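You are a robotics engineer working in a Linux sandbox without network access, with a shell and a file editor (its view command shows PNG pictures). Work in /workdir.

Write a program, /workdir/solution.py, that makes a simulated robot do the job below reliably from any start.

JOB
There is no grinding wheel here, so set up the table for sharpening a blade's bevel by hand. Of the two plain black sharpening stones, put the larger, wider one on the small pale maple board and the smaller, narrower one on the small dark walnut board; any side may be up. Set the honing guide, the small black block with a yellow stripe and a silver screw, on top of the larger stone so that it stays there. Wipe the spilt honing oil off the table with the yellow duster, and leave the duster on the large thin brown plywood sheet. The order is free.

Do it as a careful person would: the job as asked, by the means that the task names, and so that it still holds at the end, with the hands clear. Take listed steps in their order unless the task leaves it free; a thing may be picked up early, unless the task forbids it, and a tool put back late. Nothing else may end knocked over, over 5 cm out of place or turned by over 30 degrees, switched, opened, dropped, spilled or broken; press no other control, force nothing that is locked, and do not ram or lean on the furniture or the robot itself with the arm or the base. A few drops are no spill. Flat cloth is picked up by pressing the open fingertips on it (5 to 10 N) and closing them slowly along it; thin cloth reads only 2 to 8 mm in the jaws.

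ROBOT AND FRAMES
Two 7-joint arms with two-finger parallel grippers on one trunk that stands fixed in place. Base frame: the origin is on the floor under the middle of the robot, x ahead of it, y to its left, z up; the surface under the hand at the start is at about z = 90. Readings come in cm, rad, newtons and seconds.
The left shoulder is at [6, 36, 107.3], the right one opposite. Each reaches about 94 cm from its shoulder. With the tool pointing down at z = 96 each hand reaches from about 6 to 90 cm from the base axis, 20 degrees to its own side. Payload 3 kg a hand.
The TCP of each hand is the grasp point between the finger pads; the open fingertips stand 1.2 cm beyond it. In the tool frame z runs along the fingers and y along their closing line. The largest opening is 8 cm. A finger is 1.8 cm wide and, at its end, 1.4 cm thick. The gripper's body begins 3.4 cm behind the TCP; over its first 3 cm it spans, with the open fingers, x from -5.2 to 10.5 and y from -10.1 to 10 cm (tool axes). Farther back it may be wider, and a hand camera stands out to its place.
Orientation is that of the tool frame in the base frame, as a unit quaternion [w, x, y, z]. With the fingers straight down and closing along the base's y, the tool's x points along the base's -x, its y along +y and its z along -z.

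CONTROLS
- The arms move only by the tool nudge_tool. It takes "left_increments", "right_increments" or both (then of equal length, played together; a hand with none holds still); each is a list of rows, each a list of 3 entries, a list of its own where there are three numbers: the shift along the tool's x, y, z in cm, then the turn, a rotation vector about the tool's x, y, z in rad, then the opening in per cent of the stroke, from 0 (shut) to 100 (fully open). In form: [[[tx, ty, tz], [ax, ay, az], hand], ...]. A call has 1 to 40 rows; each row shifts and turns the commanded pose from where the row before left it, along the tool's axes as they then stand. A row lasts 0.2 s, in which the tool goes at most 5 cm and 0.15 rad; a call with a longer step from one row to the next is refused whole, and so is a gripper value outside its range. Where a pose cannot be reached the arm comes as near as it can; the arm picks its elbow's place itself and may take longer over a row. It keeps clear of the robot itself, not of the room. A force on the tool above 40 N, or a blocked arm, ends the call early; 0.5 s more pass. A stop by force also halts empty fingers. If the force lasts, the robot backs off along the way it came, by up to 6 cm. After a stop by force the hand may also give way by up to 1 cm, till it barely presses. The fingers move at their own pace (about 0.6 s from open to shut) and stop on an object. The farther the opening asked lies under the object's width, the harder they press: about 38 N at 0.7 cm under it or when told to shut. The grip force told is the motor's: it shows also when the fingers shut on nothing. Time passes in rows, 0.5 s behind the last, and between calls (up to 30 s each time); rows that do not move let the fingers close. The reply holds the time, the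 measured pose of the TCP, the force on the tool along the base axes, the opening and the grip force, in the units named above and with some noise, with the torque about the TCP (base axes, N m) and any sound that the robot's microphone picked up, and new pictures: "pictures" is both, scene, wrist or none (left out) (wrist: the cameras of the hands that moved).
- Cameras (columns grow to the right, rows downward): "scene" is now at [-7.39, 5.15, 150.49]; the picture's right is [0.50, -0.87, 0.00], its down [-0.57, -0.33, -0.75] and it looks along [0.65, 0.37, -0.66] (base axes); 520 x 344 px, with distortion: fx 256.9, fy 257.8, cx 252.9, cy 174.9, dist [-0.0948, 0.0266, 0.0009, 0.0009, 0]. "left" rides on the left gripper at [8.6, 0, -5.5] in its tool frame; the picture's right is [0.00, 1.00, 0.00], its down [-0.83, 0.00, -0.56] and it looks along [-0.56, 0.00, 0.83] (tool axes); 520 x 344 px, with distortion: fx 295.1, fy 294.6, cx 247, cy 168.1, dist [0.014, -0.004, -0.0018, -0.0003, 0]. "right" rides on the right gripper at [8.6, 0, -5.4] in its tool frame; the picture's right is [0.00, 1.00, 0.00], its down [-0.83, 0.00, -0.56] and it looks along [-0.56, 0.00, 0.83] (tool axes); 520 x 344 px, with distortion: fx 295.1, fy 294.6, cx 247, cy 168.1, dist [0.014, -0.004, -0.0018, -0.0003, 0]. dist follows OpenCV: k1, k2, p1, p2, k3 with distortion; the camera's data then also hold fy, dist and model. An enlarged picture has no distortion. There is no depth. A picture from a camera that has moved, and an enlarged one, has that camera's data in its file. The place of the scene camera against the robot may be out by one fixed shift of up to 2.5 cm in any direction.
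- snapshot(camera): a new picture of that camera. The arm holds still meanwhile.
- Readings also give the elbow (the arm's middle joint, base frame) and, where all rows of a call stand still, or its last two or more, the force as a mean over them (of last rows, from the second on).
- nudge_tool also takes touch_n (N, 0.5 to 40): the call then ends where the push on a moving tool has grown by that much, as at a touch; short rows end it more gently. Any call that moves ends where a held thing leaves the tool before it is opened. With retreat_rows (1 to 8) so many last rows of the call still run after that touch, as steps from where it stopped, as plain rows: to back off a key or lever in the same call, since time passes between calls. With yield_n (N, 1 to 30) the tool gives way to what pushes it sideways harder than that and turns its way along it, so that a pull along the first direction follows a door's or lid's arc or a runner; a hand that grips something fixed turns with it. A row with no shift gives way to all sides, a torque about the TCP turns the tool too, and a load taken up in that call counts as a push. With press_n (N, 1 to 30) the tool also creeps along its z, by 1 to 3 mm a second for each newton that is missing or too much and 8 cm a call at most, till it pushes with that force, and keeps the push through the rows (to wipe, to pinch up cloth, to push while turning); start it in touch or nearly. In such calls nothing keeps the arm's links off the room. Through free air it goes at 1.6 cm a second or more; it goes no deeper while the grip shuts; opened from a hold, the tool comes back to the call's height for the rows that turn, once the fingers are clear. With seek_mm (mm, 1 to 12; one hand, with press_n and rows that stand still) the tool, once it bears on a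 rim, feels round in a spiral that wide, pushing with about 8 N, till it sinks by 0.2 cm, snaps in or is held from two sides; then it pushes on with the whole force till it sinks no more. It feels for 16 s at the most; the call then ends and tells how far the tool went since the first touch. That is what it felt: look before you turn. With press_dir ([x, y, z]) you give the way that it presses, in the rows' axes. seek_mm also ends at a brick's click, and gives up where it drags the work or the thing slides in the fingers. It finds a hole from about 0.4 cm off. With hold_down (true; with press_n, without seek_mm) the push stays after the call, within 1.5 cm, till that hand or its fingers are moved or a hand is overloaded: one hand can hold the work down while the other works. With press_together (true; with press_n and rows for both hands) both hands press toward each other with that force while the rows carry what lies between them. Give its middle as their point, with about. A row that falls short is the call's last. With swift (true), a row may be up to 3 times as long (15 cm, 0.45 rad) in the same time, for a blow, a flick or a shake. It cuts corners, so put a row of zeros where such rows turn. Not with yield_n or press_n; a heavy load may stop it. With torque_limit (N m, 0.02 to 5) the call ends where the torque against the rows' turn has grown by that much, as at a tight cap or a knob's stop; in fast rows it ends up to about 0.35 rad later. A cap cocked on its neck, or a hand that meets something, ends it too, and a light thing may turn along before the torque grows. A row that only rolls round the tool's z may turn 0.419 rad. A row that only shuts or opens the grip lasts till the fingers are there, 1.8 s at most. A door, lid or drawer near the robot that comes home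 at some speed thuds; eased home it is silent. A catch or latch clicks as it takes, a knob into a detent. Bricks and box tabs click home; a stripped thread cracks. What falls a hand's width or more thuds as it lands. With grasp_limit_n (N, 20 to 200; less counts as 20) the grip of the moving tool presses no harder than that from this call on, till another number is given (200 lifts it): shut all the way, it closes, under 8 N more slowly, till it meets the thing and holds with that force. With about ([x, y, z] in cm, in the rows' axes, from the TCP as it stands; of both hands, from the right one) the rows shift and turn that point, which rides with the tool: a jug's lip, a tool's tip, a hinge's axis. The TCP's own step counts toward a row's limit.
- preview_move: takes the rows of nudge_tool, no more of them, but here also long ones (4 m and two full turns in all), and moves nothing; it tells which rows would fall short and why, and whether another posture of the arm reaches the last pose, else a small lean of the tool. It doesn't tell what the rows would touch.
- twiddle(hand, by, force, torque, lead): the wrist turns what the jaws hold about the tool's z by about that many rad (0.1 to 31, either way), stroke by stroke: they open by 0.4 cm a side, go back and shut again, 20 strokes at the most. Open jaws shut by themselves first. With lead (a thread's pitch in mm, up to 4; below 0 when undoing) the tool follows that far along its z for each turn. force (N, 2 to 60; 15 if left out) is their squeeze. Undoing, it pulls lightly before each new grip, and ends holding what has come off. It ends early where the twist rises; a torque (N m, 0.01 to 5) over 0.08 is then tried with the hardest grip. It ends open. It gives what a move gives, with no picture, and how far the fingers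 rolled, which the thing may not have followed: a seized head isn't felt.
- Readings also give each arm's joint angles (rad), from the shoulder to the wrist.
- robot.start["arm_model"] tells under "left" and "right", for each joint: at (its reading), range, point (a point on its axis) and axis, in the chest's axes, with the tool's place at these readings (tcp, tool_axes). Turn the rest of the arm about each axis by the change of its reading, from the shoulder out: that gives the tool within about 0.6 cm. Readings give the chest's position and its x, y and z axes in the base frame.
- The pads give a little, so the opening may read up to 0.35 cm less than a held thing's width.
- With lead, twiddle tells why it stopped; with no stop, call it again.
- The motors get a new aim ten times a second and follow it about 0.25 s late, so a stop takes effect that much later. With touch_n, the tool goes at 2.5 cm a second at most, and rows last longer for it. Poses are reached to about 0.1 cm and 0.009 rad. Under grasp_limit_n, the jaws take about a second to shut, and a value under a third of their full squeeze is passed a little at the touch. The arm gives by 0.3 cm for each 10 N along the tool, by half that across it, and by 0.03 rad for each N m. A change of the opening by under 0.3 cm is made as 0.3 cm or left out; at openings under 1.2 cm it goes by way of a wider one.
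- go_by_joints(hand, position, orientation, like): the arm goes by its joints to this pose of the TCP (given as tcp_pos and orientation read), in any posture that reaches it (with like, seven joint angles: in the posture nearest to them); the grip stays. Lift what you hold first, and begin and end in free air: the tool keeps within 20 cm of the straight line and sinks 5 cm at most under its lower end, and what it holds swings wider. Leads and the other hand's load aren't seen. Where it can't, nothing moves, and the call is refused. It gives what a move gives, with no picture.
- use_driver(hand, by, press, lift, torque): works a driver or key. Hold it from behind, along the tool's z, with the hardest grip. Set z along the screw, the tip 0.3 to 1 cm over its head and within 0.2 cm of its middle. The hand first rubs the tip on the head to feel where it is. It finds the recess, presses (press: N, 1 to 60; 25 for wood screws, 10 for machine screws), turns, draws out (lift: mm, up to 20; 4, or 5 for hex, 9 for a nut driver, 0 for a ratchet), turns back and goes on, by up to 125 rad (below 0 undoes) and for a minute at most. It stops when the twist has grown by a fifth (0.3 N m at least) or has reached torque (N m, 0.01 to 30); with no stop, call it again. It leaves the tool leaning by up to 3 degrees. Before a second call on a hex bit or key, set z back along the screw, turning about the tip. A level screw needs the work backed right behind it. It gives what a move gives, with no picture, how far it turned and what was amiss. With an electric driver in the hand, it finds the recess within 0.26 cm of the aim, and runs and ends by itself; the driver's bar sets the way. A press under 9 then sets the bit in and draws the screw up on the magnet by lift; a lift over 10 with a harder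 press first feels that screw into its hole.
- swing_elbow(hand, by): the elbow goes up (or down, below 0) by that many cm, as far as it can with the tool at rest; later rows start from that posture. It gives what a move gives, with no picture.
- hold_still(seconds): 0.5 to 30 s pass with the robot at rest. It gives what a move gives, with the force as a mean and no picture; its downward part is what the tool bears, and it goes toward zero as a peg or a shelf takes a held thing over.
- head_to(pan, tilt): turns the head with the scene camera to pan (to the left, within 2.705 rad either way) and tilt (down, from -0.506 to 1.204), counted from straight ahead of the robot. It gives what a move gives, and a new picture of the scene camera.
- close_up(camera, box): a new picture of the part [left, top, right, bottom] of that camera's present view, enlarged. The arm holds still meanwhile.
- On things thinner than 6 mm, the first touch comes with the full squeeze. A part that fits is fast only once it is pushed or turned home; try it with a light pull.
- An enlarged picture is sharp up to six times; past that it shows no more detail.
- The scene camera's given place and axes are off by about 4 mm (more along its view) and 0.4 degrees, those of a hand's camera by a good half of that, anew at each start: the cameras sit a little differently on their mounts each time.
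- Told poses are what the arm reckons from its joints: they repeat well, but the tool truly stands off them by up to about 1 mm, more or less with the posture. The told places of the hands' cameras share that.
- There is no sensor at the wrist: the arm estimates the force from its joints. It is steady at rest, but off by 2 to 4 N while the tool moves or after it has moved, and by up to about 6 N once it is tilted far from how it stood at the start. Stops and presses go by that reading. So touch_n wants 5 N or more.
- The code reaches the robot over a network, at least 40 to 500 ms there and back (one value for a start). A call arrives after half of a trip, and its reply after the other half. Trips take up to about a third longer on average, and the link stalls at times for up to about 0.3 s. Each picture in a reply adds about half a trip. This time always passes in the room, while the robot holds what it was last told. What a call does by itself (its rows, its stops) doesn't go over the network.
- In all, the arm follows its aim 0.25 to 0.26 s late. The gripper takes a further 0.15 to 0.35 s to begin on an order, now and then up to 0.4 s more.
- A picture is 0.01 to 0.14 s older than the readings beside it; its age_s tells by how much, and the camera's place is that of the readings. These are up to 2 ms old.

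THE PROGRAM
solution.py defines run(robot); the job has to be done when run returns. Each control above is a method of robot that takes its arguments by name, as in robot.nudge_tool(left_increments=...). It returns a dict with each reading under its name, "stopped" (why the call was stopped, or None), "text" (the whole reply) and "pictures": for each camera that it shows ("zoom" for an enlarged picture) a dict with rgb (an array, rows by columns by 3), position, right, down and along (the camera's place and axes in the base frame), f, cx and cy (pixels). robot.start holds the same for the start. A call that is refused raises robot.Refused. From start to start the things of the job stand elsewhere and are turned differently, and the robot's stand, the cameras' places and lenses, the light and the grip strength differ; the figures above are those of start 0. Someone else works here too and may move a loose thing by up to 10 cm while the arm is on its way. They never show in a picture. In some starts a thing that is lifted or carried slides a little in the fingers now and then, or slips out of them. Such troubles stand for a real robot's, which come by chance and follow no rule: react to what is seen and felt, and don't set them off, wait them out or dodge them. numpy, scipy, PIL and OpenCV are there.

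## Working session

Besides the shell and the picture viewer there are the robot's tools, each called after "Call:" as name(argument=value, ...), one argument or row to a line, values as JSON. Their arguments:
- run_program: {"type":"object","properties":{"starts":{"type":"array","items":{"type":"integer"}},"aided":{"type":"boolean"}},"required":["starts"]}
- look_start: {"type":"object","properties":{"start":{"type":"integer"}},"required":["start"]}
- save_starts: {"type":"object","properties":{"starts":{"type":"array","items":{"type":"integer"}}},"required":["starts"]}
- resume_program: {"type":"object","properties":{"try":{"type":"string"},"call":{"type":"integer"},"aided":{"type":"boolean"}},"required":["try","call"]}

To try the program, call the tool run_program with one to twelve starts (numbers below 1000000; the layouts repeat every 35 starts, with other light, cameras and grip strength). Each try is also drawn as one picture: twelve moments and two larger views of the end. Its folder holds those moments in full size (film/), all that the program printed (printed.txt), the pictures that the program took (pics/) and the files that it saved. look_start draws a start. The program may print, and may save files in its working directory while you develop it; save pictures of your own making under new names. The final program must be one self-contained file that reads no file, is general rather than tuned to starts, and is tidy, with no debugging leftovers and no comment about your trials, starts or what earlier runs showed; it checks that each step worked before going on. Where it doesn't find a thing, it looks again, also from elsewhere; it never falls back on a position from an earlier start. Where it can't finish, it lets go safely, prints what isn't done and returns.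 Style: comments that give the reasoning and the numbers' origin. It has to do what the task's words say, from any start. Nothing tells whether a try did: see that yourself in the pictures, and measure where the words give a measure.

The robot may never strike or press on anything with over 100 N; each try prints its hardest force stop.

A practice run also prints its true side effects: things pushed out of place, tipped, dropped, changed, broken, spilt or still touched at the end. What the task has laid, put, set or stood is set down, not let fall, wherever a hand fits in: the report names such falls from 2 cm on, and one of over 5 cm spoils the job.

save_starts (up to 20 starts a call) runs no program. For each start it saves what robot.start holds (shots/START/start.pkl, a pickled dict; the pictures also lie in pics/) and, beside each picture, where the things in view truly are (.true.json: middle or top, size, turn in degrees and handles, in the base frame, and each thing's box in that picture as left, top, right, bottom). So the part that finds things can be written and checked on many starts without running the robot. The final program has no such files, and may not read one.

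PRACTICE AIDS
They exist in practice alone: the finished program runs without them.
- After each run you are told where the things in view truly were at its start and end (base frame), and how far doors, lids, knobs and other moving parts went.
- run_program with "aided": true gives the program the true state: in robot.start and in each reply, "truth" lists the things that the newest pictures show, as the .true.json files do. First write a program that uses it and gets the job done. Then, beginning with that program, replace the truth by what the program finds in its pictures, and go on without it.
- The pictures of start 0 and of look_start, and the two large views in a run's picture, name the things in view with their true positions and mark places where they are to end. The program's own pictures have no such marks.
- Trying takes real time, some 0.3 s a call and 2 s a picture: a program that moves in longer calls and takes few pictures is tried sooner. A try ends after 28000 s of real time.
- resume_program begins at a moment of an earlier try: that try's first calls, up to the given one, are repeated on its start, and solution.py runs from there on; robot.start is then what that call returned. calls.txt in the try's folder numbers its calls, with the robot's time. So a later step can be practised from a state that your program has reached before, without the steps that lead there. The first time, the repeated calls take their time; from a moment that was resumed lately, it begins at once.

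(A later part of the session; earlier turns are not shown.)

```bash
cd /workdir && cat dev/p4_plan.py
```

```text
# ------------------------------------------------------------------ planning

FINGER_ROOM = 2.6     # the jaws open by this much more than a block is wide
APPROACH = 8.0        # straight run along the fingers into and out of a grip
HOVER = 2.5           # a carried block passes this far over what is under it, should it slide a little
TRAVEL = 119.0        # free travel: a stone with the guide on it ends at 107, and the tool may sag by 5
TILTS = np.radians([0, -12, 12, -22, 22, -31, 31, -39, 39])


@dataclass(frozen=True, eq=False)
class Grip:
    """A block in the fingers: its centre and axes in the tool frame."""
    block: Box
    width: float
    centre: np.ndarray
    axes: np.ndarray

    @classmethod
    def at(cls, pose, block, width):
        axes = tool_axes(pose)
        return cls(block, width, (block.centre - pose[:3]) @ axes, axes.T @ block.axes)

    @property
    def opening(self):
        """For the guide there is room for its screw too, should that stand out sideways."""
        return min(8.0, self.width + FINGER_ROOM + (1.6 if self.block.name == GUIDE else 0.0))

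    def level(self):
        """The tilt at which the block is level, and then its yaw less the tool's."""
        up = self.axes[:, 2]
        tilt = np.arctan2(-up[0], -up[2])
        along = tool_axes([0, 0, 0, 0, tilt]) @ self.axes[:, 0]
        return tilt, np.arctan2(along[1], along[0])

    def poses(self, centres, yaws):
        """Tool poses, at those yaws, that hold the block level with its centre at those places."""
        poses = np.column_stack([centres, yaws, np.full(len(yaws), self.level()[0])])
        return shifted(poses, -tool_axes(poses) @ self.centre)

    def seen_at(self, pose):
        """The block as it would stand if let go at that pose."""
        centre = pose[:3] + tool_axes(pose) @ self.centre
        return replace(self.block, xy=centre[:2], yaw=pose[3] + self.level()[1],
                       foot=centre[2] - self.block.size[2] / 2)


@dataclass(frozen=True, eq=False)
class Spot:
    """Where a block may be set down; with a yaw, only lengthwise along that."""
    xy: np.ndarray
    height: float
    cost: float = 0.0
    yaw: float = None


@dataclass(frozen=True, eq=False)
class Move:
    """A plan for taking a block up and setting it down elsewhere."""
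    cost: float
    arm: Arm
    grasp: np.ndarray
    grip: Grip
    placing: np.ndarray

    @property
    def result(self):
        return self.grip.seen_at(self.placing)


@dataclass(frozen=True, eq=False)
class Dusting:
    """A plan for pinching the duster up, wiping if need be, and laying it down."""
    cost: float
    arm: Arm
    pinch: np.ndarray
    wipe: np.ndarray
    lay: np.ndarray


def gap_cost(gap):
    """Under 0.5 cm is within what the cameras can be wrong by; from 2 cm on all is well."""
    return np.where(gap < 0.5, np.inf, 1.2 * np.maximum(0, 2.0 - gap))


def way_cost(arm, way, obstacles, opening):
    """The worst strain along the poses plus the charge for the narrowest gap."""
    strain = arm.solve(way)[1].max()
    return float(strain + gap_cost(obstacles.clearance(arm, way, opening).min())) if np.isfinite(strain) else np.inf


def way_out(arm, pose):
    """Poses from a grip back along the fingers and up to the travelling height."""
    return np.vstack([pose, between([pose, *arm.rising(backed_off(pose, APPROACH), TRAVEL)], 3.0, 1)])


def moved_along(pose, old, new):
    """The pose that is to the new box what it was to the old; None if that is no small change."""
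    turn = wrap(new.yaw - old.yaw, np.pi)
    if np.linalg.norm(new.centre - old.centre) > 2 or abs(turn) > 0.35:
        return None
    return np.array([*(new.centre + turned(turn) @ (pose[:3] - old.centre)), pose[3] + turn, pose[4]])


def cheapest(arm, poses, cost, obstacles, opening, surcharge):
    """(cost, pose) of the best of many poses, or None. They are tried from the cheapest on, and
    the slow `surcharge` is only worked out for those at which the hand itself has room."""
    cost = cost + arm.solve(poses)[1]
    order = np.argsort(cost)[:np.isfinite(cost).sum()]
    best, budget = (np.inf, None), 80
    for batch in np.array_split(order, len(order) // 40 + 1):
        if not len(batch) or cost[batch[0]] >= best[0]:
            break
        bound = cost[batch] + gap_cost(obstacles.clearance(arm, poses[batch], opening))
        for i, least in zip(batch, bound):
            if least < best[0] and budget:
                budget -= 1
                best = min(best, (cost[i] + surcharge(poses[i]), poses[i]), key=lambda pair: pair[0])
    return best if best[1] is not None else None


def tilt_cost(tilt):
    """Upright grips are the deepest; with the camera on the lower side it also sees less."""
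    return np.abs(tilt) * np.where(tilt > 0, 2.8, 1.6)


def grasps(arm, block, obstacles):
    """All (cost, pose, grip) with which this arm can take the block from above."""
    options = []
    for quarter, tilt in product(range(4), TILTS):
        run, width = block.size[quarter % 2], block.size[1 - quarter % 2]
        if width > 5.0:
            continue
        # As deep as leaves 0.8 cm between the block and the gripper's body (3.4 behind the
        # TCP) and 0.4 cm under the gripper, since a deep grip outlasts a little sliding.
        # A tilted hand gains depth by gripping a little to its own side of the middle.
        yaw, aside = block.yaw + quarter * np.pi / 2, min(0.8, 0.5 * run * abs(np.sin(tilt)))
        edges = [(run / 2, block.top), (run / 2 - 0.7, block.bulk.top)]
        least = max(z - (2.6 - (out - aside) * abs(np.sin(tilt))) / np.cos(tilt) for out, z in edges)
        height = max(least, block.top - 2.4, block.foot + lowest_point(tilt) + 0.4)
        depth = block.top - height            # the fingertips go 1.2 cm deeper still
        if depth < 0.3:
            continue
        pose = arm.wound(shifted([*block.xy, height, yaw, tilt], -np.sign(tilt) * aside * heading(yaw)))
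        grip, way = Grip.at(pose, block, width), np.vstack([way_out(arm, pose), shifted(pose, (HOVER + 1) * UP)])
        cost = way_cost(arm, way, obstacles, grip.opening) + tilt_cost(tilt) + 2 * max(0.0, 1 - depth)
        if np.isfinite(cost):
            options.append((float(cost), pose, grip))
    return sorted(options, key=lambda option: option[0])


def placing_cost(arm, grip, pose, obstacles):
    """What it takes to hold the block over that place and to leave it there."""
    over = shifted(pose, HOVER * UP)
    return (way_cost(arm, np.vstack([way_out(arm, pose), shifted(over, UP)]), obstacles, grip.opening)
            + float(gap_cost(obstacles.clearance(arm, over, grip.width, grip)[0] + 0.3)))


def best_placing(arm, grip, spots, obstacles, from_yaw):
    """(cost, tool pose) for setting the gripped block down on one of the spots, or None."""
    twist = grip.level()[1]
    rows = [(*spot.xy, spot.height + grip.block.size[2] / 2, yaw, spot.cost) for spot in spots
            for yaw in (from_yaw + np.arange(12) * np.pi / 6 if spot.yaw is None
                        else spot.yaw - twist + np.arange(2) * np.pi)]
    if not rows:
        return None
    rows = np.array(rows)
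    poses = arm.wound(grip.poses(rows[:, :3], rows[:, 3]))
    return cheapest(arm, poses, rows[:, 4] + 0.25 * np.abs(poses[:, 3] - from_yaw), obstacles, grip.opening,
                    lambda pose: placing_cost(arm, grip, pose, obstacles))


def best_move(arms, block, spots, boxes, failed):
    """The Move that brings the block to one of the spots, or None. Grasps like those that have
    failed are charged more."""
    obstacles = Obstacles([box for box in boxes if box.name != block.name])
    options = [(cost + 2.5 * sum(np.all(np.abs(pose - other) < (2, 2, 2, 0.3, 0.3)) for other in failed), pose, grip, arm)
               for arm in arms if spots for cost, pose, grip in grasps(arm, block, obstacles)]
    best = None
    for cost, pose, grip, arm in sorted(options, key=lambda option: option[0]):
        if best and cost >= best.cost:
            break
        placing = best_placing(arm, grip, spots, obstacles, pose[3])
        if placing and (not best or cost + placing[0] < best.cost):
            best = Move(cost + placing[0], arm, pose, grip, placing[1])
    return best


def carrying_way(arm, grip, start, end, boxes, on_bench):
    """Poses from start to end that keep the block as low as it can pass, so that a slip is a
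    short fall: straight or round a corner if there is room, else over the top of everything."""
    obstacles = Obstacles(boxes)
    hang = start[2] - grip.seen_at(start).foot
    boards = max([box.top for box in boxes if box.name in BOARD_SIZE], default=TABLE)
    tallest = max(box.bulk.top for box in boxes)
    run = end[:3] - start[:3]
    aside = np.cross(UP, run) / max(np.linalg.norm(run[:2]), 1e-6)
    for height in sorted({boards, TABLE + 4.5, (TABLE + tallest) / 2, tallest, tallest + 3}):
        level = max(height + HOVER + hang, start[2], end[2])
        first, last = (shifted(pose, (level - pose[2]) * UP) for pose in (start, end))
        if level - end[2] > 4:
            last = arm.raised(end, level) if np.isinf(arm.solve(last)[1][0]) else last
        if level - start[2] > 4:
            first = arm.raised(start, level) if np.isinf(arm.solve(first)[1][0]) else first
        for detour, share in [(0, 0.5)] + list(product((5, -5, 10, -10), (0.5, 0.25, 0.75))):
            corner = shifted(first + share * (last - first), detour * aside)
            if detour and not on_bench(corner[:2]):
                continue
            way = [start, first, corner, last, end]
            steps = np.vstack([start, between(way, 1.5, 0.15)])
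            if np.isinf(arm.solve(steps)[1]).any():
                continue
            gaps = obstacles.clearance(arm, steps, grip.width, grip)
            # Near either end a neighbour may stand closer than would do on the way.
            need = np.minimum(1.7, np.minimum(*(gaps[k] - 0.15 + 0.25 * np.linalg.norm(
                steps[:, :2] - steps[k, :2], axis=1) for k in (0, -1))))
            if (gaps >= need).all():
                return way[1:]
    return None


def best_cloth_pose(arm, places, obstacles, opening, from_yaw=None, strokes=(), charge=None):
    """(cost, pose) for working with the fingertips down on one of the places, or None.

    Each place is (x, y, height of the surface, cost). The pose has to do for all the strokes
    (offsets from it) as well; `charge` may add to the cost of each pose.
    """
    rows = np.array([(x, y, z + lowest_point(tilt), yaw, tilt, cost + 1.5 * tilt_cost(tilt))
                     for tilt in TILTS[TILTS < 0.25] for yaw in np.arange(18) * np.pi / 9
                     for x, y, z, cost in places])
    poses, cost = arm.wound(rows[:, :5]), rows[:, 5]
    if from_yaw is not None:
        cost = cost + 0.25 * np.abs(poses[:, 3] - from_yaw)
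    if charge is not None:
        cost = cost + charge(poses)

    def surcharge(pose):
        way = np.vstack([pose, between(arm.rising(pose, TRAVEL + 6), 3, 1), *(shifted(pose, by) for by in strokes)])
        # Where the hand cannot stay plumb over the place, the hanging cloth trails off it.
        drift = np.linalg.norm(arm.raised(pose, pose[2] + CLOTH_RADIUS)[:2] - pose[:2])
        return way_cost(arm, way, obstacles, opening) + 0.6 * drift

    return cheapest(arm, poses, cost, obstacles, opening, surcharge)


def sightings(arms, xy):
    """(arm, poses) for up to two near pictures of a place, from different sides."""
    camera, ray = np.array([8.6, 0.0, -5.5]), np.array([-0.4, 0.0, 0.92])      # the ray passes over the fingers
    poses = np.array([(*xy, TRAVEL + 3, yaw, tilt) for yaw in np.arange(12) * np.pi / 6 for tilt in (0, -0.2, 0.2)])
    eyes, rays = tool_axes(poses) @ camera, tool_axes(poses) @ ray
    poses[:, :2] -= (eyes + rays * ((TABLE + 4 - poses[:, 2] - eyes[:, 2]) / rays[:, 2])[:, None])[:, :2]
    best = (np.inf, None, [])
    for arm in arms:
        wound = arm.wound(poses)
        cost = (arm.solve(wound)[1] + gap_cost(Obstacles([]).clearance(arm, wound, 8.0))
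                + np.abs(wound[:, 4]) + 0.3 * np.abs(wound[:, 3] - arm.bearing(wound)))
        first = cost.argmin()
        other = np.where(np.abs(wrap(wound[:, 3] - wound[first, 3])) > 1.0, cost, np.inf)
        if cost[first] < best[0]:
            best = (cost[first], arm, [wound[first]] + [wound[other.argmin()]] * int(np.isfinite(other.min())))
    return best[1:]
```

```bash
cd /workdir && cat dev/p5_motion.py dev/hook_log.py
```

```text
# ------------------------------------------------------------------ moving

class Hand:
    """One hand of the robot: its moves, its jaws, its camera and its last readings."""

    def __init__(self, robot, name):
        self.robot, self.name, self.arm = robot, name, Arm(robot.start, name)
        self.reading = robot.start
        self.opening = 8.0            # what the jaws were last told
        self.load = None              # a Grip, DUSTER or None
        self.yaw = 0.0
        self.start_bearing = self.arm.bearing(self.pose)
        self.first_view = View(robot.start["pictures"][name], self)
        self.tint = bench_tint([self.first_view])

    def call(self, control, **arguments):
        reply = getattr(self.robot, control)(**arguments)
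        if self.name + "_tcp_pos" in reply:
            self.reading = reply
            self.yaw = self.pose[3]
        return reply

    @property
    def axes(self):
        w, x, y, z = self.reading[self.name + "_orientation"]
        return Rotation.from_quat([x, y, z, w]).as_matrix()

    @property
    def pose(self):
        axes = self.axes
        yaw = self.yaw + wrap(np.arctan2(-axes[0, 1], axes[1, 1]) - self.yaw)
        tilt = np.arctan2(axes[:, 2] @ heading(yaw), -axes[2, 2])
        return np.array([*self.reading[self.name + "_tcp_pos"], yaw, tilt])

    @property
    def width(self):
        return self.reading[self.name + "_gripper_width"]

    @property
    def held(self):
        return self.load.seen_at(self.pose) if isinstance(self.load, Grip) else None

    def nudge(self, rows, **options):
        """Plays rows of (shift, turn, opening in cm); tells whether they ended at a touch."""
        rows = [[np.round(shift, 4).tolist(), np.round(turn, 5).tolist(), float(np.clip(cm * 12.5, 0, 100))]
                for shift, turn, cm in rows]
        why = self.call("nudge_tool", **{self.name + "_increments": rows}, **options)["stopped"]
        touched = bool(why) and "touch_n" in options and "as was asked" in why
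        if why and not touched:
            raise Trouble(f"the {self.name} hand {why}")
        return touched

    def move(self, *poses, step=4.0, turn=0.14, **options):
        """Goes straight from pose to pose; tells whether it ended early at a touch."""
        start = self.pose
        way = between([start, *map(np.asarray, poses)], step, turn)
        for part in np.array_split(way, int(np.ceil(len(way) / 36))):
            if self.play(part, **options):
                return True
            if "press_n" not in options and np.linalg.norm(self.pose[:3] - part[-1, :3]) > 1.5:
                # The way that it came is known to be free.
                passed = way[:np.linalg.norm(way[:, :3] - self.pose[:3], axis=1).argmin()]
                self.play([*passed[::-1], start][:25])
                raise Trouble(f"the {self.name} hand fell short of where it was to go")
        return False

    def play(self, poses, **options):
        place, axes, rows = self.pose[:3], self.axes, []
        for pose, next_axes in zip(poses, tool_axes(poses)):
            rows.append(((pose[:3] - place) @ axes, Rotation.from_matrix(axes.T @ next_axes).as_rotvec(), self.opening))
            place, axes = pose[:3], next_axes
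        touched = self.nudge(self.within_limits(rows), **options)
        if not touched:
            self.yaw = poses[-1][3]
        return touched

    @staticmethod
    def within_limits(rows):
        """Splits any row that is over 5 cm or 0.15 rad, as a first row that also levels may be."""
        out = []
        for shift, turn, opening in rows:
            parts = int(max(np.linalg.norm(shift) / 4.9, np.linalg.norm(turn) / 0.148)) + 1
            out += [(shift / parts, turn / parts, opening)] * parts
        return out

    def jaws(self, opening, rows=1, **options):
        """Opens or shuts, evenly over so many rows, and waits for the fingers."""
        steps = np.linspace(min(self.opening, 8.0) if self.load is None else self.width, opening, rows + 1)[1:]
        self.opening = opening
        self.nudge([(np.zeros(3), np.zeros(3), cm) for cm in [*steps, opening, opening]], **options)

    def rise(self, among_things=False):
        """Up to the travelling height; from among things first along the fingers, as reach allows."""
        pose = self.pose
        if pose[2] < TRAVEL - 1:
            back = np.clip(TRAVEL - 8 - pose[2], 0, APPROACH) * among_things
            ways = [self.arm.rising(backed_off(pose, share * back), TRAVEL) for share in (1.0, 0.5, 0.0)]
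            self.move(*next((way for way in ways if np.isfinite(self.arm.solve(way)[1]).all()), ways[1]), step=3.0)

    def travel(self, pose):
        """The empty hand goes, high up, to the pose, arriving in the posture that was planned for."""
        self.rise()
        x, y, z, w = Rotation.from_matrix(tool_axes(pose)).as_quat().tolist()
        try:
            reply = self.call("go_by_joints", hand=self.name, position=pose[:3].tolist(), orientation=[w, x, y, z],
                              like=self.arm.solve(pose)[0][0].tolist())
        except self.robot.Refused:
            self.move(pose)
            return
        if reply["stopped"]:
            raise Trouble(f"the {self.name} hand {reply['stopped']}")
        self.yaw = pose[3]

    def look(self):
        return View(self.call("snapshot", camera=self.name)["pictures"][self.name], self).balance(self.tint)

    def perch(self, bearing, distance=50.0, height=131.0, yaw=None, tilt=0.0):
        """A pose high over the bench; 50 cm out, the elbow stands right over the shoulder."""
        xy = (self.arm.shoulder + distance * heading(bearing))[:2]
        return self.arm.wound([*xy, height, bearing if yaw is None else yaw, tilt])

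    def stations(self, sway):
        """Three poses from which this hand's camera covers its side of the bench: outward,
        inward, and back toward the robot."""
        bearing = self.start_bearing + sway
        return [self.perch(bearing, distance, 134.0, bearing / 2 + self.arm.side * outward, tilt)
                for distance, outward, tilt in ((52, 0.3, -0.1), (46, -0.7, -0.1), (38, 0.0, -0.35))]

    def look_around(self, sway):
        """Pictures from the stations, at the first of which the hand has to be."""
        views = [self.look()]
        for pose in self.stations(sway)[1:]:
            self.move(pose)
            views.append(self.look())
        if self.first_view is not None:
            views.append(self.first_view)
            self.first_view, self.tint = None, bench_tint(views)
        return [view.balance(self.tint) for view in views]

    def make_room(self, places):
        """Swings out just far enough for the other arm to work at these places."""
        side = self.arm.side
        needed = max(side * self.start_bearing, (side * self.arm.bearing(np.array(places))).max() + 0.85)
        if side * self.arm.bearing(self.pose) < needed - 0.05 or self.pose[2] < 128 \
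                or self.arm.distance(self.pose) > 55:
            self.travel(self.perch(side * needed))

# ---------------- development only
import pickle, time, inspect
_T0=time.time(); _LOG=[]; _TR=[]
def _pr(*a): _TR.append(" ".join(map(str,a)))
class _Spy:
    def __init__(s,robot): s._r=robot; s.start=robot.start; s.Refused=robot.Refused; s.truth=robot.start.get('truth'); s.last=dict(robot.start); s.n=0; s.keep('start',robot.start)
    def keep(s,tag,r,extra=None):
        for cam,p in (r.get('pictures') or {}).items():
            q=dict(p); q['rgb']=cv2.imencode('.png',p['rgb'][...,::-1])[1]
            _LOG.append(dict(tag=tag,n=s.n,cam=cam,pic=q,truth=r.get('truth'),reading={k:v for k,v in s.last.items() if k not in('pictures','truth','text')},extra=extra))
    def __getattr__(s,name):
        f=getattr(s._r,name)
        def g(**k):
            st=[fr.function for fr in inspect.stack()[1:9] if fr.function not in('call','nudge','move','g','run','work','next_step','_run','<module>','w','look','<listcomp>')]
            tag='<'.join(st[:3]); s.n+=1
            try: r=f(**k)
            except s.Refused as e: _pr(s.n,name,tag,'REFUSED',e); raise
            s.last.update(r)
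            if r.get('pictures'):
                s.truth=r.get('truth'); h=_JOB.hands.get(k.get('camera'))
                ld=h.load if h else None
                s.keep(tag,r,dict(load=(ld.block.name,ld.block.size,ld.width,ld.centre,ld.axes) if isinstance(ld,Grip) else ld,things={n:(b.size,b.xy,b.yaw,b.foot) for n,b in _JOB.things.items()}))
            h='left' if 'left_increments' in k or k.get('hand')=='left' else 'right'
            if 't' in r and name!='hold_still':
                o=r[h+'_orientation']
                _pr(f"{s.n} t{r['t']:.0f} w{time.time()-_T0:.0f} {h[0]} {name[:5]} {tag} p{r[h+'_tcp_pos']} F{r[h+'_force']} w{r[h+'_gripper_width']} el{r[h+'_elbow']} q4 {r[h+'_joint angles'][3]}",(r['stopped'] or '')[:150], *[l for l in r['text'].split('\n') if 'sound' in l or 'hear' in l])
            return r
        return g
_NAMES={'honing guide':GUIDE,'figured maple sample':MAPLE,'walnut cover plate':WALNUT,'thin plywood offcut':PLYWOOD}
_TRUE={}
def _true(job):
    for e in _LOG[-12:]:
        for t in e['truth'] or []:
            n=_NAMES.get(t['name'])
            if t['name']=='sharpening stone': n=LARGE if max(t['size'])>10.65 else SMALL
            if n: _TRUE[n]=t
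    return _TRUE
def _cmp(job,b):
    t=_true(job).get(b.name); s='%s(%.1f %.1f %.1f y%.0f h%.1f)'%(b.name[:2],*b.xy,b.foot,np.degrees(wrap(b.yaw,np.pi)),b.size[2])
    if t: s+='[e%.1f %.1f z%.1f a%.0f t%d]'%(*(b.xy-t['centre'][:2]),b.foot-t['foot_top_z'][0],np.degrees(wrap(b.yaw-np.radians(t['yaw']),np.pi/2)),t['tilt'])
    return s
def _wrap(name,after):
    f=getattr(Job,name)
    def w(self,*a,**k):
        try: r=f(self,*a,**k)
        except Trouble as e: _pr('!!',name,e); raise
        after(self,r,*a); return r
    w.__name__=name; setattr(Job,name,w)
_wrap('read',lambda j,r,*a:_pr('## read',len(a[0]),*[_cmp(j,b) for b in j.things.values()],'cloth %.0f'%j.cloth.area,j.cloth.xy,'oil %.1f'%j.oil.area,'unsure',list(r)))
_wrap('look_at',lambda j,r,h,n:_pr('## look',_cmp(j,r),'HELD '+_cmp(j,h.held) if h.held else '','DOUBT %s'%dict(j.missed) if j.doubt else ''))
for _n in('pick_up','set_down','use_duster','move_block'): _wrap(_n,lambda *a:0)
_run=run
_init=Job.__init__
def _i(self,robot):
    global _JOB; _JOB=self; _init(self,robot)
Job.__init__=_i
def run(robot):
    try: _run(_Spy(robot))
    finally: pickle.dump(_LOG,open("log.pkl","wb")); open("trace.txt","w").write("\n".join(_TR))
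```

```bash
cd /workdir && sed -n 1,300p dev/p6_job.py
```

```text
# ------------------------------------------------------------------ the job

class Job(Scene):
    def __init__(self, robot):
        super().__init__()
        self.robot = robot
        self.hands = {name: Hand(robot, name) for name in HANDS}
        self.arms = [hand.arm for hand in self.hands.values()]
        self.bench = None             # outline of a part of the bench top that is surely there
        self.doubt = True             # is a survey needed before anything more is done?
        self.surveyed = False         # has nothing been handled since the last survey?
        self.vain_surveys = 0
        self.missed = Counter()       # how often each thing seemed to have left its place
        self.goal = None              # the thing that the last step was for
        self.tries = Counter()        # how many steps there have been for each thing
        self.failed = []              # grasps that came to nothing

    def take_turn(self, arm, places):
        """The hand of that arm, once the other one is out of its way."""
        self.surveyed = False
        for hand in self.hands.values():
            if hand.arm is not arm:
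                hand.make_room([place[:2] for place in places])
        return self.hands[arm.hand]

    def on_bench(self, xy):
        return cv2.pointPolygonTest(self.bench, tuple(map(float, xy)), True) > -1.0

    # ---- looking

    def survey(self):
        """Finds everything in pictures from high up, and in nearer ones where those leave doubt.
        A survey that fails is repeated from other places."""
        self.doubt = True
        sway = (0.0, 0.25, -0.25)[self.vain_surveys % 3]
        self.vain_surveys += 1
        # The hand that has reached over to the other's side goes back first.
        hands = sorted(self.hands.values(), key=lambda hand: hand.arm.side * (hand.arm.bearing(hand.pose) - hand.start_bearing))
        for hand in hands:
            hand.travel(hand.stations(sway)[0])
        views = [view for hand in hands for view in hand.look_around(sway)]
        before = self.things
        unsure = self.read(views, before)
        if unsure:
            for xy in unsure.values():
                views += self.look_nearer(xy) if xy is not None else []
            unsure = self.read(views, before, lenient=True)
        if self.spill is None and self.vain_surveys < 3:
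            unsure["oil"] = None
        if unsure:
            raise Trouble(f"the pictures do not show the {', '.join(unsure)}")
        if self.bench is None:
            marks = [thing.xy for thing in (*self.things.values(), self.cloth, self.oil) if thing.xy is not None]
            self.bench = cv2.convexHull(np.array(marks, np.float32))
        self.doubt, self.surveyed, self.vain_surveys = False, True, 0

    def look_nearer(self, xy):
        arm, poses = sightings(self.arms, xy)
        views = []
        for pose in poses:
            hand = self.take_turn(arm, poses)
            hand.travel(pose)
            views.append(hand.look())
        return views

    def look_at(self, hand, name):
        """Finds that thing anew in a near picture, and notes if another one has left its place."""
        view, held = hand.look(), hand.held
        self.follow(view, name, held)
        for other in self.others(name):
            # A thing that surveys have twice found again where it seemed missing is just hard to see.
            if (held is None or other.name != held.name) and self.missed[other.name] < 2 \
                    and self.gone(view, other.name, held):
                self.missed[other.name] += not self.doubt
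                self.doubt = True
        return self.things[name]

    def stayed(self, hand, name, tolerance):
        """Is the block still in its place? With the fingers about it, a picture tells no more than that."""
        known = self.things[name]
        if np.linalg.norm(self.look_at(hand, name).xy - known.xy) > tolerance:
            return False
        self.things[name] = known
        return True

    # ---- what is done and what comes next

    def in_place(self, name):
        block, under = self.things[name], self.things[BELONGS_ON[name]]
        if abs(block.foot - under.top) > 0.5:
            return False
        if name == GUIDE:
            return under.inset(block.xy) > 0.3
        return under.inset(block.corners()).min() > 0

    def duster_in_place(self):
        return np.mean(self.things[PLYWOOD].inset(self.cloth.points) > -0.5) > 0.93

    def to_do(self):
        """The things that still need handling. The duster comes first: it may lie over a board,
        and no stack is there yet to be brushed by it."""
        return ([DUSTER] * bool(self.oil.area or not self.duster_in_place())
                + [name for name in (SMALL, LARGE, GUIDE) if not self.in_place(name)])

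    def undone(self):
        if self.doubt:
            return ["the last look at the bench failed, so no part of the job is known to be done"]
        return ([f"the {name} is not on the {BELONGS_ON[name]}" for name in BLOCK_SIZE if not self.in_place(name)]
                + ["no oil was found"] * (self.spill is None)
                + ["oil is left on the bench"] * bool(self.oil.area)
                + ["the duster is not on the plywood"] * (not self.duster_in_place()))

    def next_plan(self):
        """A plan for the thing begun, else for the first one that has any. A thing that keeps
        failing lets the others go first, and is given up in the end."""
        for goal in sorted(self.to_do(), key=lambda name: (self.tries[name] // 6, name != self.goal)):
            if self.tries[goal] < 12 and (plan := self.duster_step() if goal == DUSTER else self.block_step(goal)):
                self.goal = goal
                self.tries[goal] += 1
                return plan
        return None

    @contextmanager
    def supposing(self, *boxes):
        """For looking a step ahead: meanwhile these boxes stand in for the things of their names."""
        things, self.things = self.things, {**self.things, **{box.name: box for box in boxes}}
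        try:
            yield
        finally:
            self.things = things

    def plan_move(self, name, spots):
        block, guide = self.things[name], self.things[GUIDE]
        if name != GUIDE and guide.foot > block.top - 0.5 and block.inset(guide.xy) > -1:
            return None
        return best_move(self.arms, block, spots, self.others(name), self.failed)

    def enabling_move(self, name, spots, then):
        """A move of the block to one of the spots after which `then` finds a plan, or None."""
        best = (np.inf, None)
        for _ in range(6):
            move = self.plan_move(name, spots)
            if move is None or move.cost + 3 >= best[0]:
                break
            put = move.result
            with self.supposing(put):
                if sequel := then():
                    best = min(best, (move.cost + sequel.cost, move), key=lambda pair: pair[0])
            spots = [spot for spot in spots if np.linalg.norm(spot.xy - put.xy) > 4.5
                     or spot.yaw is not None and abs(wrap(spot.yaw - put.yaw, np.pi)) > 0.5]
        return best[1]

    def block_step(self, name):
        """The move that brings the block home or else one that makes that possible: of a block in
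        the way, of this one to where the other arm can take it, or of the stone that it is to go on."""
        def direct():
            return self.plan_move(name, self.home_spots(name))

        if move := direct():
            return move
        helps = []
        for other in BLOCK_SIZE:
            if other not in (name, BELONGS_ON[name]):
                with self.supposing(self.things[other].banished()):
                    if direct():
                        helps += [(other, self.home_spots)] * (other != GUIDE) + [(other, self.parking_spots)]
        helps += [(name, self.relay_spots)] + [(LARGE, self.home_spots)] * (name == GUIDE)
        for other, spots in helps:
            if move := self.enabling_move(other, spots(other), direct):
                return move
        return None

    def duster_step(self):
        """The plan for the duster or, while blocks stand in its way, for moving one of as few of
        them as will do: straight to its board, if that is out of the way too."""
        def plan_without(names):
            with self.supposing(*(self.things[name].banished() for name in names)):
                return self.plan_duster()

        hindering = [name for name in BLOCK_SIZE if self.hinders_duster(self.things[name])]
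        rest = [name for name in BLOCK_SIZE if name not in hindering]
        for away in (hindering + list(more) for count in range(4) for more in combinations(rest, count)):
            if not (plan := plan_without(away)):
                continue
            if not away:
                return plan
            for spots, name in product((self.safe_home_spots, self.parking_spots), away):
                if move := self.enabling_move(name, spots(name), lambda: plan_without(set(away) - {name})):
                    return move
        return None

    # ---- places for blocks

    def home_spots(self, name):
        under = self.things[BELONGS_ON[name]]
        if name == GUIDE:
            # Lengthwise on the stone there is most leeway along the guide, where it can slide.
            return [Spot(under.xy, under.top, 4 * abs(skew), under.yaw + skew) for skew in (0, -0.3, 0.3, -0.6, 0.6)]
        block, spots = self.things[name], []
        for offset, yaw in product(product((0, -2, 2, -3.5, 3.5), (0, -1.2, 1.2)), np.arange(12) * np.pi / 12):
            put = replace(block, xy=under.xy + under.axes[:2, :2] @ offset, yaw=under.yaw + yaw)
            if under.inset(put.corners()).min() > 1.0 and self.cloth.distance(put) > 1.0:
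                spots.append(Spot(put.xy, under.top, 0.5 * np.linalg.norm(offset), put.yaw))
        return self.with_room_for_guide(spots) if name == LARGE else spots

    def with_room_for_guide(self, spots):
        """The spots for the larger stone, each charged with what it would take to put the guide on it."""
        guide, height = self.things[GUIDE], self.things[LARGE].size[2]
        obstacles = Obstacles([box for box in self.others(GUIDE) if box.name != LARGE])
        tops = np.array([(*spot.xy, spot.height + height + 2.3 + HOVER + 1, spot.yaw) for spot in spots])
        extra = np.full(len(spots), 6.0)
        for arm in self.arms:
            direct = {}
            for cost, pose, _ in grasps(arm, guide, obstacles):
                direct.setdefault(pose[4], cost)
            for tilt, flip in product(TILTS[:5], (0, np.pi)):
                poses = arm.wound(np.column_stack([tops[:, :3], tops[:, 3] + flip, np.full(len(tops), tilt)]))
                extra = np.minimum(extra, direct.get(tilt, 3 + tilt_cost(tilt)) + arm.solve(poses)[1])
        return [replace(spot, cost=spot.cost + more) for spot, more in zip(spots, extra - extra.min())]

    def safe_home_spots(self, name):
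        """The spots on a stone's board at which the duster's work will not upset it."""
        if name == GUIDE or self.cloth.distance(self.things[BELONGS_ON[name]]) < 1.0:
            return []
        return [spot for spot in self.home_spots(name)
                if not self.hinders_duster(replace(self.things[name], xy=spot.xy, yaw=spot.yaw), 1.0)]

    def parking_spots(self, name):
        """Bare places on the bench, well away from all other things and from the duster's work."""
        block, spots = self.things[name], []
        low, high = self.bench.reshape(-1, 2).min(0), self.bench.reshape(-1, 2).max(0)
        for xy in product(np.arange(low[0], high[0], 2.0), np.arange(low[1], high[1], 2.0)):
            put = replace(block, xy=np.array(xy), foot=TABLE)
            if not self.on_bench(xy) or np.linalg.norm(put.xy - block.xy) < 4 or self.hinders_duster(put, 1.5):
                continue
            gaps = [-box.inset(put.xy) - np.hypot(*block.size[:2]) / 2 for box in self.others(name)]
            if min(gaps) > 1.0:
                spots.append(Spot(put.xy, TABLE, 0.03 * np.linalg.norm(put.xy - block.xy) + 0.3 * max(0, 5 - min(gaps))))
        return spots

    def relay_spots(self, name):
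        """Parking places at which the arm nearer to the block's goal can take it over."""
        block, goal = self.things[name], self.things[BELONGS_ON[name]]
        arm = min(self.arms, key=lambda arm: arm.distance(goal.xy))
        spots = [replace(spot, yaw=arm.bearing(spot.xy) + skew) for spot in self.parking_spots(name) for skew in (0, -0.4, 0.4)]
        if not spots:
            return []
        taking = np.full(len(spots), np.inf)
        for tilt in TILTS[:5]:
            poses = arm.wound([(*spot.xy, TABLE + block.size[2] - 1, spot.yaw, tilt) for spot in spots])
            taking = np.minimum(taking, arm.solve(poses)[1] + tilt_cost(tilt))
        return [replace(spot, cost=spot.cost + cost) for spot, cost in zip(spots, taking) if np.isfinite(cost)]

    def hinders_duster(self, block, spare=0.0):
        """Could the cloth sweep the block over? Held by its middle it spreads some 10 cm, and the
        strokes go 1.5 cm beyond the oil."""
        if not self.oil.area and self.duster_in_place():
            return False
        return (self.cloth.distance(block) < 3.0 + spare
                or self.things[PLYWOOD].inset(block.xy) > -1.0 - spare
                or bool(self.oil.area) and self.oil.distance(block) < 11.0 + spare)

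    # ---- moving a block

    def move_block(self, move):
        hand = self.take_turn(move.arm, [move.grasp, move.placing])
        self.failed.append(move.grasp)
        if self.pick_up(hand, move.grasp, move.grip):
            self.set_down(hand, move.placing)
            self.failed.pop()
        hand.rise()

    def pick_up(self, hand, grasp, grip):
        """False if things are no longer where the plan had them, so that a new one is needed."""
        name, arm = grip.block.name, hand.arm
        hand.travel(way_out(arm, grasp)[-1])
        for last_look in (False, True):
            pose = moved_along(grasp, grip.block, self.look_at(hand, name))
            if self.doubt or pose is None \
                    or np.isinf(way_cost(arm, way_out(arm, pose), Obstacles(self.others(name), 0.2), grip.opening)):
                return False
            if not last_look:
                hand.opening = grip.opening
                hand.move(*arm.rising(backed_off(pose, APPROACH), TRAVEL)[-2::-1], step=3.0)
        if hand.move(backed_off(pose, APPROACH - 1.5), pose, step=0.5, touch_n=8):
            raise Trouble(f"the fingers met something on their way to the {name}")
        if not self.stayed(hand, name, 0.9):
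            hand.move(backed_off(pose, APPROACH), step=2.0)
            return False
        # Slowly, so that the jaws push the block to their middle and square it without tipping it.
        hand.jaws(grip.width - 0.9, rows=5)
        # A guide that lies on its side is hard to tell from an upright one, and up to 1.9 cm wider.
        if not -0.5 < hand.width - grip.width < (2.2 if name == GUIDE else 0.3):
            hand.jaws(grip.opening, rows=4)
            raise Trouble(f"the jaws found something other than the {name}")
        hand.opening, hand.load = 0.0, replace(grip, width=hand.width)
        hand.move(shifted(pose, HOVER * UP), step=0.7)
        self.check_load(hand)
        return True
```

```bash
cd /workdir && sed -n 300,560p dev/p6_job.py
```

```text
        return True

    def check_load(self, hand):
        if abs(hand.width - hand.load.width) > 0.5:
            raise Trouble(f"the {hand.load.block.name} has slipped out of the fingers")

    def set_down(self, hand, placing):
        grip, name = hand.load, hand.load.block.name
        for _ in range(4):
            self.carry(hand, self.viewpoint(hand, placing))
            if grip.seen_at(placing).foot < TABLE + 0.5:
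                break
            planned = self.things[BELONGS_ON[name]]
            pose = moved_along(placing, planned, self.find_support(hand))
            if pose is not None and np.isfinite(placing_cost(hand.arm, grip, pose, Obstacles(self.others(name), 0.2))):
                placing = pose
                break
            choice = best_placing(hand.arm, grip, self.home_spots(name), Obstacles(self.others(name)), placing[3])
            if choice is None:
                raise Trouble(f"the place for the {name} is out of reach now")
            placing = choice[1]
        else:
            raise Trouble(f"the place for the {name} does not stay put")
        hand.move(shifted(placing, HOVER * UP), step=1.5, turn=0.1)
        self.check_load(hand)
        self.let_go(hand, placing)
        if not self.stayed(hand, name, 2.0):
            self.doubt = True

    def viewpoint(self, hand, placing):
        """Just over the place; but the guide would hide the stone from there, so it waits beside it."""
        over = shifted(placing, HOVER * UP)
        if hand.load.seen_at(placing).foot < TABLE + 4:
            return over
        beside = np.array([shifted(over, side * heading(placing[3] + np.pi / 2)) for side in (-5.0, 5.0)])
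        gaps = Obstacles(self.others(GUIDE)).clearance(hand.arm, beside, hand.load.width, hand.load)
        cost = hand.arm.solve(beside)[1] + gap_cost(gaps) + 0.05 * np.linalg.norm(beside[:, :2] - hand.pose[:2], axis=1)
        return beside[cost.argmin()] if np.isfinite(cost.min()) else over

    def find_support(self, hand):
        """Looks for what the held block is to go on; from higher up if that is not in view."""
        name = BELONGS_ON[hand.load.block.name]
        try:
            return self.look_at(hand, name)
        except Trouble:
            hand.move(*hand.arm.rising(hand.pose, hand.pose[2] + 10), step=2.0)
            return self.look_at(hand, name)

    def carry(self, hand, pose):
        way = carrying_way(hand.arm, hand.load, hand.pose, pose, self.others(hand.load.block.name), self.on_bench)
        if way is None:
            raise Trouble(f"there is no way to carry the {hand.load.block.name}")
        hand.move(*way, step=2.5, turn=0.12)
        self.check_load(hand)

    def let_go(self, hand, placing):
        """Lowers the block till it stands, opens slowly so that it can settle, and draws back."""
        grip, deepest = hand.load, shifted(placing, -1.2 * UP)
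        for _ in range(6):
            before = hand.pose[2]
            if not hand.move(deepest, step=0.15, touch_n=6):
                raise Trouble(f"there is nothing under the {grip.block.name}")
            # The force reading wanders by some newtons, so an early touch counts only if it repeats.
            if hand.pose[2] < placing[2] + 0.25 or before - hand.pose[2] < 0.3:
                break
        self.check_load(hand)
        pose = hand.pose
        hand.jaws(grip.width + 0.6, rows=3)
        hand.load = None
        self.things[grip.block.name] = replace(grip.seen_at(pose), foot=grip.seen_at(placing).foot)
        hand.jaws(grip.opening, rows=2)
        hand.move(backed_off(pose, 4), backed_off(pose, APPROACH), step=1.0)

    # ---- the duster

    def strokes(self, yaw=0.0):
        """Corners of a back-and-forth path over the oil, 1.5 cm beyond it, as offsets from its middle."""
        local = (self.oil.points - self.oil.xy) @ turned(yaw)[:2, :2]
        low, high = local.min(0) - 1.5, local.max(0) + 1.5
        lanes = np.linspace(low[0], high[0], int(np.ceil((high[0] - low[0]) / 1.8)) + 1)
        ends = [(x, y, 0) for i, x in enumerate(lanes) for y in (low[1], high[1])[::1 - 2 * (i % 2)]]
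        return np.array(ends) @ turned(yaw).T

    def plan_pinch(self, arm):
        """The pinch nearest the cloth's middle with both fingertips on cloth, best at one height."""
        boards = [self.things[name] for name in BOARD_SIZE]
        offsets = [np.zeros(2)] + [r * heading(arm.bearing(self.cloth.xy) + np.pi + a)[:2]
                                   for r in (2, 4, 6, 8) for a in (0, -0.6, 0.6)]
        places = [(*(self.cloth.xy + d), support_height(self.cloth.xy + d, boards) + 0.3, 0.45 * np.linalg.norm(d))
                  for d in offsets]

        def charge(poses):
            feet = np.array(list(product((-1.5, 1.5), (-6.0, -4.0, 0.0, 4.0, 6.0), (0.0,))))
            feet = poses[:, None, :3] + feet @ turned(poses[:, 3]).transpose(0, 2, 1)
            bare, step = 1 - self.cloth.covers(feet).mean(1), np.ptp(support_height(feet[..., :2], boards), axis=1)
            return np.where((bare > 0.5) | (step > 0.7), np.inf, 12 * bare + 4 * step)

        in_way = [box for box in self.things.values()
                  if box.name in BLOCK_SIZE or box.name != PLYWOOD and box.inset(self.cloth.xy) < 0]
        return best_cloth_pose(arm, places, Obstacles(in_way), 8.0, charge=charge)

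    def plan_laying(self, arm, from_yaw):
        """On the plywood; if that is out of this arm's reach, on the wiped place for the other one."""
        sheet = self.things[PLYWOOD]
        inward = -heading(arm.bearing(sheet.xy))[:2]
        places = [(*(sheet.xy + r * inward), sheet.top + 1.5, 0.8 * r) for r in (0, 1.5, 3)]
        if self.spill is not None and np.linalg.norm(self.cloth.xy - self.spill.xy) > 8:
            places.append((*self.spill.xy, TABLE + 1.5, 8.0))
        return best_cloth_pose(arm, places, Obstacles(self.others(PLYWOOD)), 5.0, from_yaw)

    def plan_duster(self):
        plans = []
        for arm in self.arms:
            if not (pinch := self.plan_pinch(arm)):
                continue
            wipe = (0.0, None)
            if self.oil.area:
                reach = np.linalg.norm(self.oil.points - self.oil.xy, axis=1).max() + 2.5
                wipe = best_cloth_pose(arm, [(*self.oil.xy, TABLE + 0.8, 0)], Obstacles(self.things.values()), 1.0,
                                       pinch[1][3], reach * heading(np.arange(8) * np.pi / 4))
            if lay := wipe and self.plan_laying(arm, (pinch[1] if wipe[1] is None else wipe[1])[3]):
                plans.append(Dusting(pinch[0] + wipe[0] + lay[0], arm, pinch[1], wipe[1], lay[1]))
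        return min(plans, key=lambda plan: plan.cost, default=None)

    def use_duster(self, plan):
        arm, pinch = plan.arm, plan.pinch
        hand = self.take_turn(arm, [pose for pose in (pinch, plan.wipe, plan.lay) if pose is not None])
        hand.travel(arm.raised(pinch, TRAVEL))
        hand.jaws(8.0)
        for height in (None, pinch[2] + 14):
            if height:
                hand.move(arm.raised(pinch, height))
            if self.missed[DUSTER] < 3 and not self.duster_stayed(hand.look()):
                self.missed[DUSTER] += 1
                self.doubt = True
                return
        self.pinch_up(hand, pinch)
        # Half the cloth's diagonal hangs down, and as much more as the pinch is off its middle.
        hang = CLOTH_RADIUS + np.linalg.norm(pinch[:2] - self.cloth.xy)
        height = max(box.bulk.top for box in self.things.values()) + hang + 2
        self.lift_cloth(hand, height)
        if plan.wipe is not None:
            self.lower_cloth(hand, plan.wipe, height)
            self.wipe(hand, plan.wipe)
            self.lift_cloth(hand, height)
        self.lower_cloth(hand, plan.lay, height)
        hand.jaws(5.0, rows=3)
        hand.load = None
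        hand.move(*arm.rising(hand.pose, TRAVEL + 4)[1:], step=2.5)
        self.doubt = True

    def down(self, hand):
        """Straight down, in the tool's axes."""
        return (-hand.axes[2]).round(4).tolist()

    def pinch_up(self, hand, pinch):
        hand.move(shifted(pinch, 3 * UP), step=3.0)
        hand.move(shifted(pinch, -0.6 * UP), step=0.3, touch_n=6)
        press = {"press_n": 7, "press_dir": self.down(hand)}
        hand.nudge([(np.zeros(3), np.zeros(3), cm) for cm in [8.0] * 4 + [*np.linspace(7.6, 0, 20)] + [0.0] * 3], **press)
        hand.opening, hand.load = 0.0, DUSTER

    def check_cloth(self, hand):
        if hand.width < 0.12:
            raise Trouble("the duster is not in the fingers")

    def lift_cloth(self, hand, height):
        hand.move(*hand.arm.rising(hand.pose, height)[1:], step=2.0)
        self.check_cloth(hand)

    def lower_cloth(self, hand, pose, height):
        """Over the place, high enough for the cloth to hang clear of all, then down onto it."""
        top, *way = hand.arm.rising(pose, height)[:0:-1]
        hand.move(top, step=3.0)
        self.check_cloth(hand)
        hand.move(*way, shifted(pose, 3 * UP), step=2.5)
        hand.move(pose, step=0.4, touch_n=6)
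        self.check_cloth(hand)

    def wipe(self, hand, pose):
        press = {"press_n": 6, "press_dir": self.down(hand)}
        hand.nudge([(np.zeros(3), np.zeros(3), 0.0)] * 3, **press)
        for part in np.array_split(self.strokes(pose[3]), 2):
            level = shifted(pose, (hand.pose[2] - pose[2]) * UP)
            hand.move(*(shifted(level, stroke) for stroke in part), step=1.5, **press)
            self.check_cloth(hand)
        self.oil = Patch([], self.oil.cell)

    # ---- the whole

    def recover(self):
        """After any trouble: whatever is still held is set down, and both hands come up."""
        for hand in self.hands.values():
            hand.call("hold_still", seconds=0.5)
            grip = hand.load
            if isinstance(grip, Grip) and abs(hand.width - grip.width) < 1.0:
                self.put_aside(hand)
            elif grip == DUSTER and hand.width > 0.12:
                pose = hand.pose
                hand.move(shifted(pose, (TABLE + 5 - pose[2]) * UP), step=1.0, touch_n=8)
            if hand.load is not None:
                hand.jaws(min(8.0, hand.width + FINGER_ROOM), rows=3)
                hand.load = None
            hand.rise(among_things=True)

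    def put_aside(self, hand):
        """Sets the held block down on a free place or, failing that, right where it is."""
        name = hand.load.block.name
        self.things[name] = hand.held
        if choice := best_placing(hand.arm, hand.load, self.parking_spots(name), Obstacles(self.others(name)), hand.pose[3]):
            with suppress(Trouble):
                self.carry(hand, shifted(choice[1], HOVER * UP))
        self.check_load(hand)
        below = support_height(hand.held.xy, self.others(name))
        self.let_go(hand, shifted(hand.pose, (below - hand.held.foot) * UP))

    def work(self):
        """Goes on till a survey shows everything done, or three of them show no way to go on."""
        stuck = 0
        for _ in range(70):
            try:
                if self.doubt or not (self.surveyed or self.to_do()):
                    self.recover()
                    self.survey()
                if plan := self.next_plan():
                    self.move_block(plan) if isinstance(plan, Move) else self.use_duster(plan)
                elif self.surveyed and (not self.to_do() or (stuck := stuck + 1) == 3):
                    return
                else:
                    self.doubt = True
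            except (Trouble, self.robot.Refused) as trouble:
                print(f"Trouble: {trouble}.")
                self.doubt = True
                if self.vain_surveys >= 5:
                    break
        with suppress(Trouble, self.robot.Refused):
            self.recover()


def run(robot):
    job = Job(robot)
    job.work()
    for item in job.undone():
        print(f"Not done: {item}.")
```

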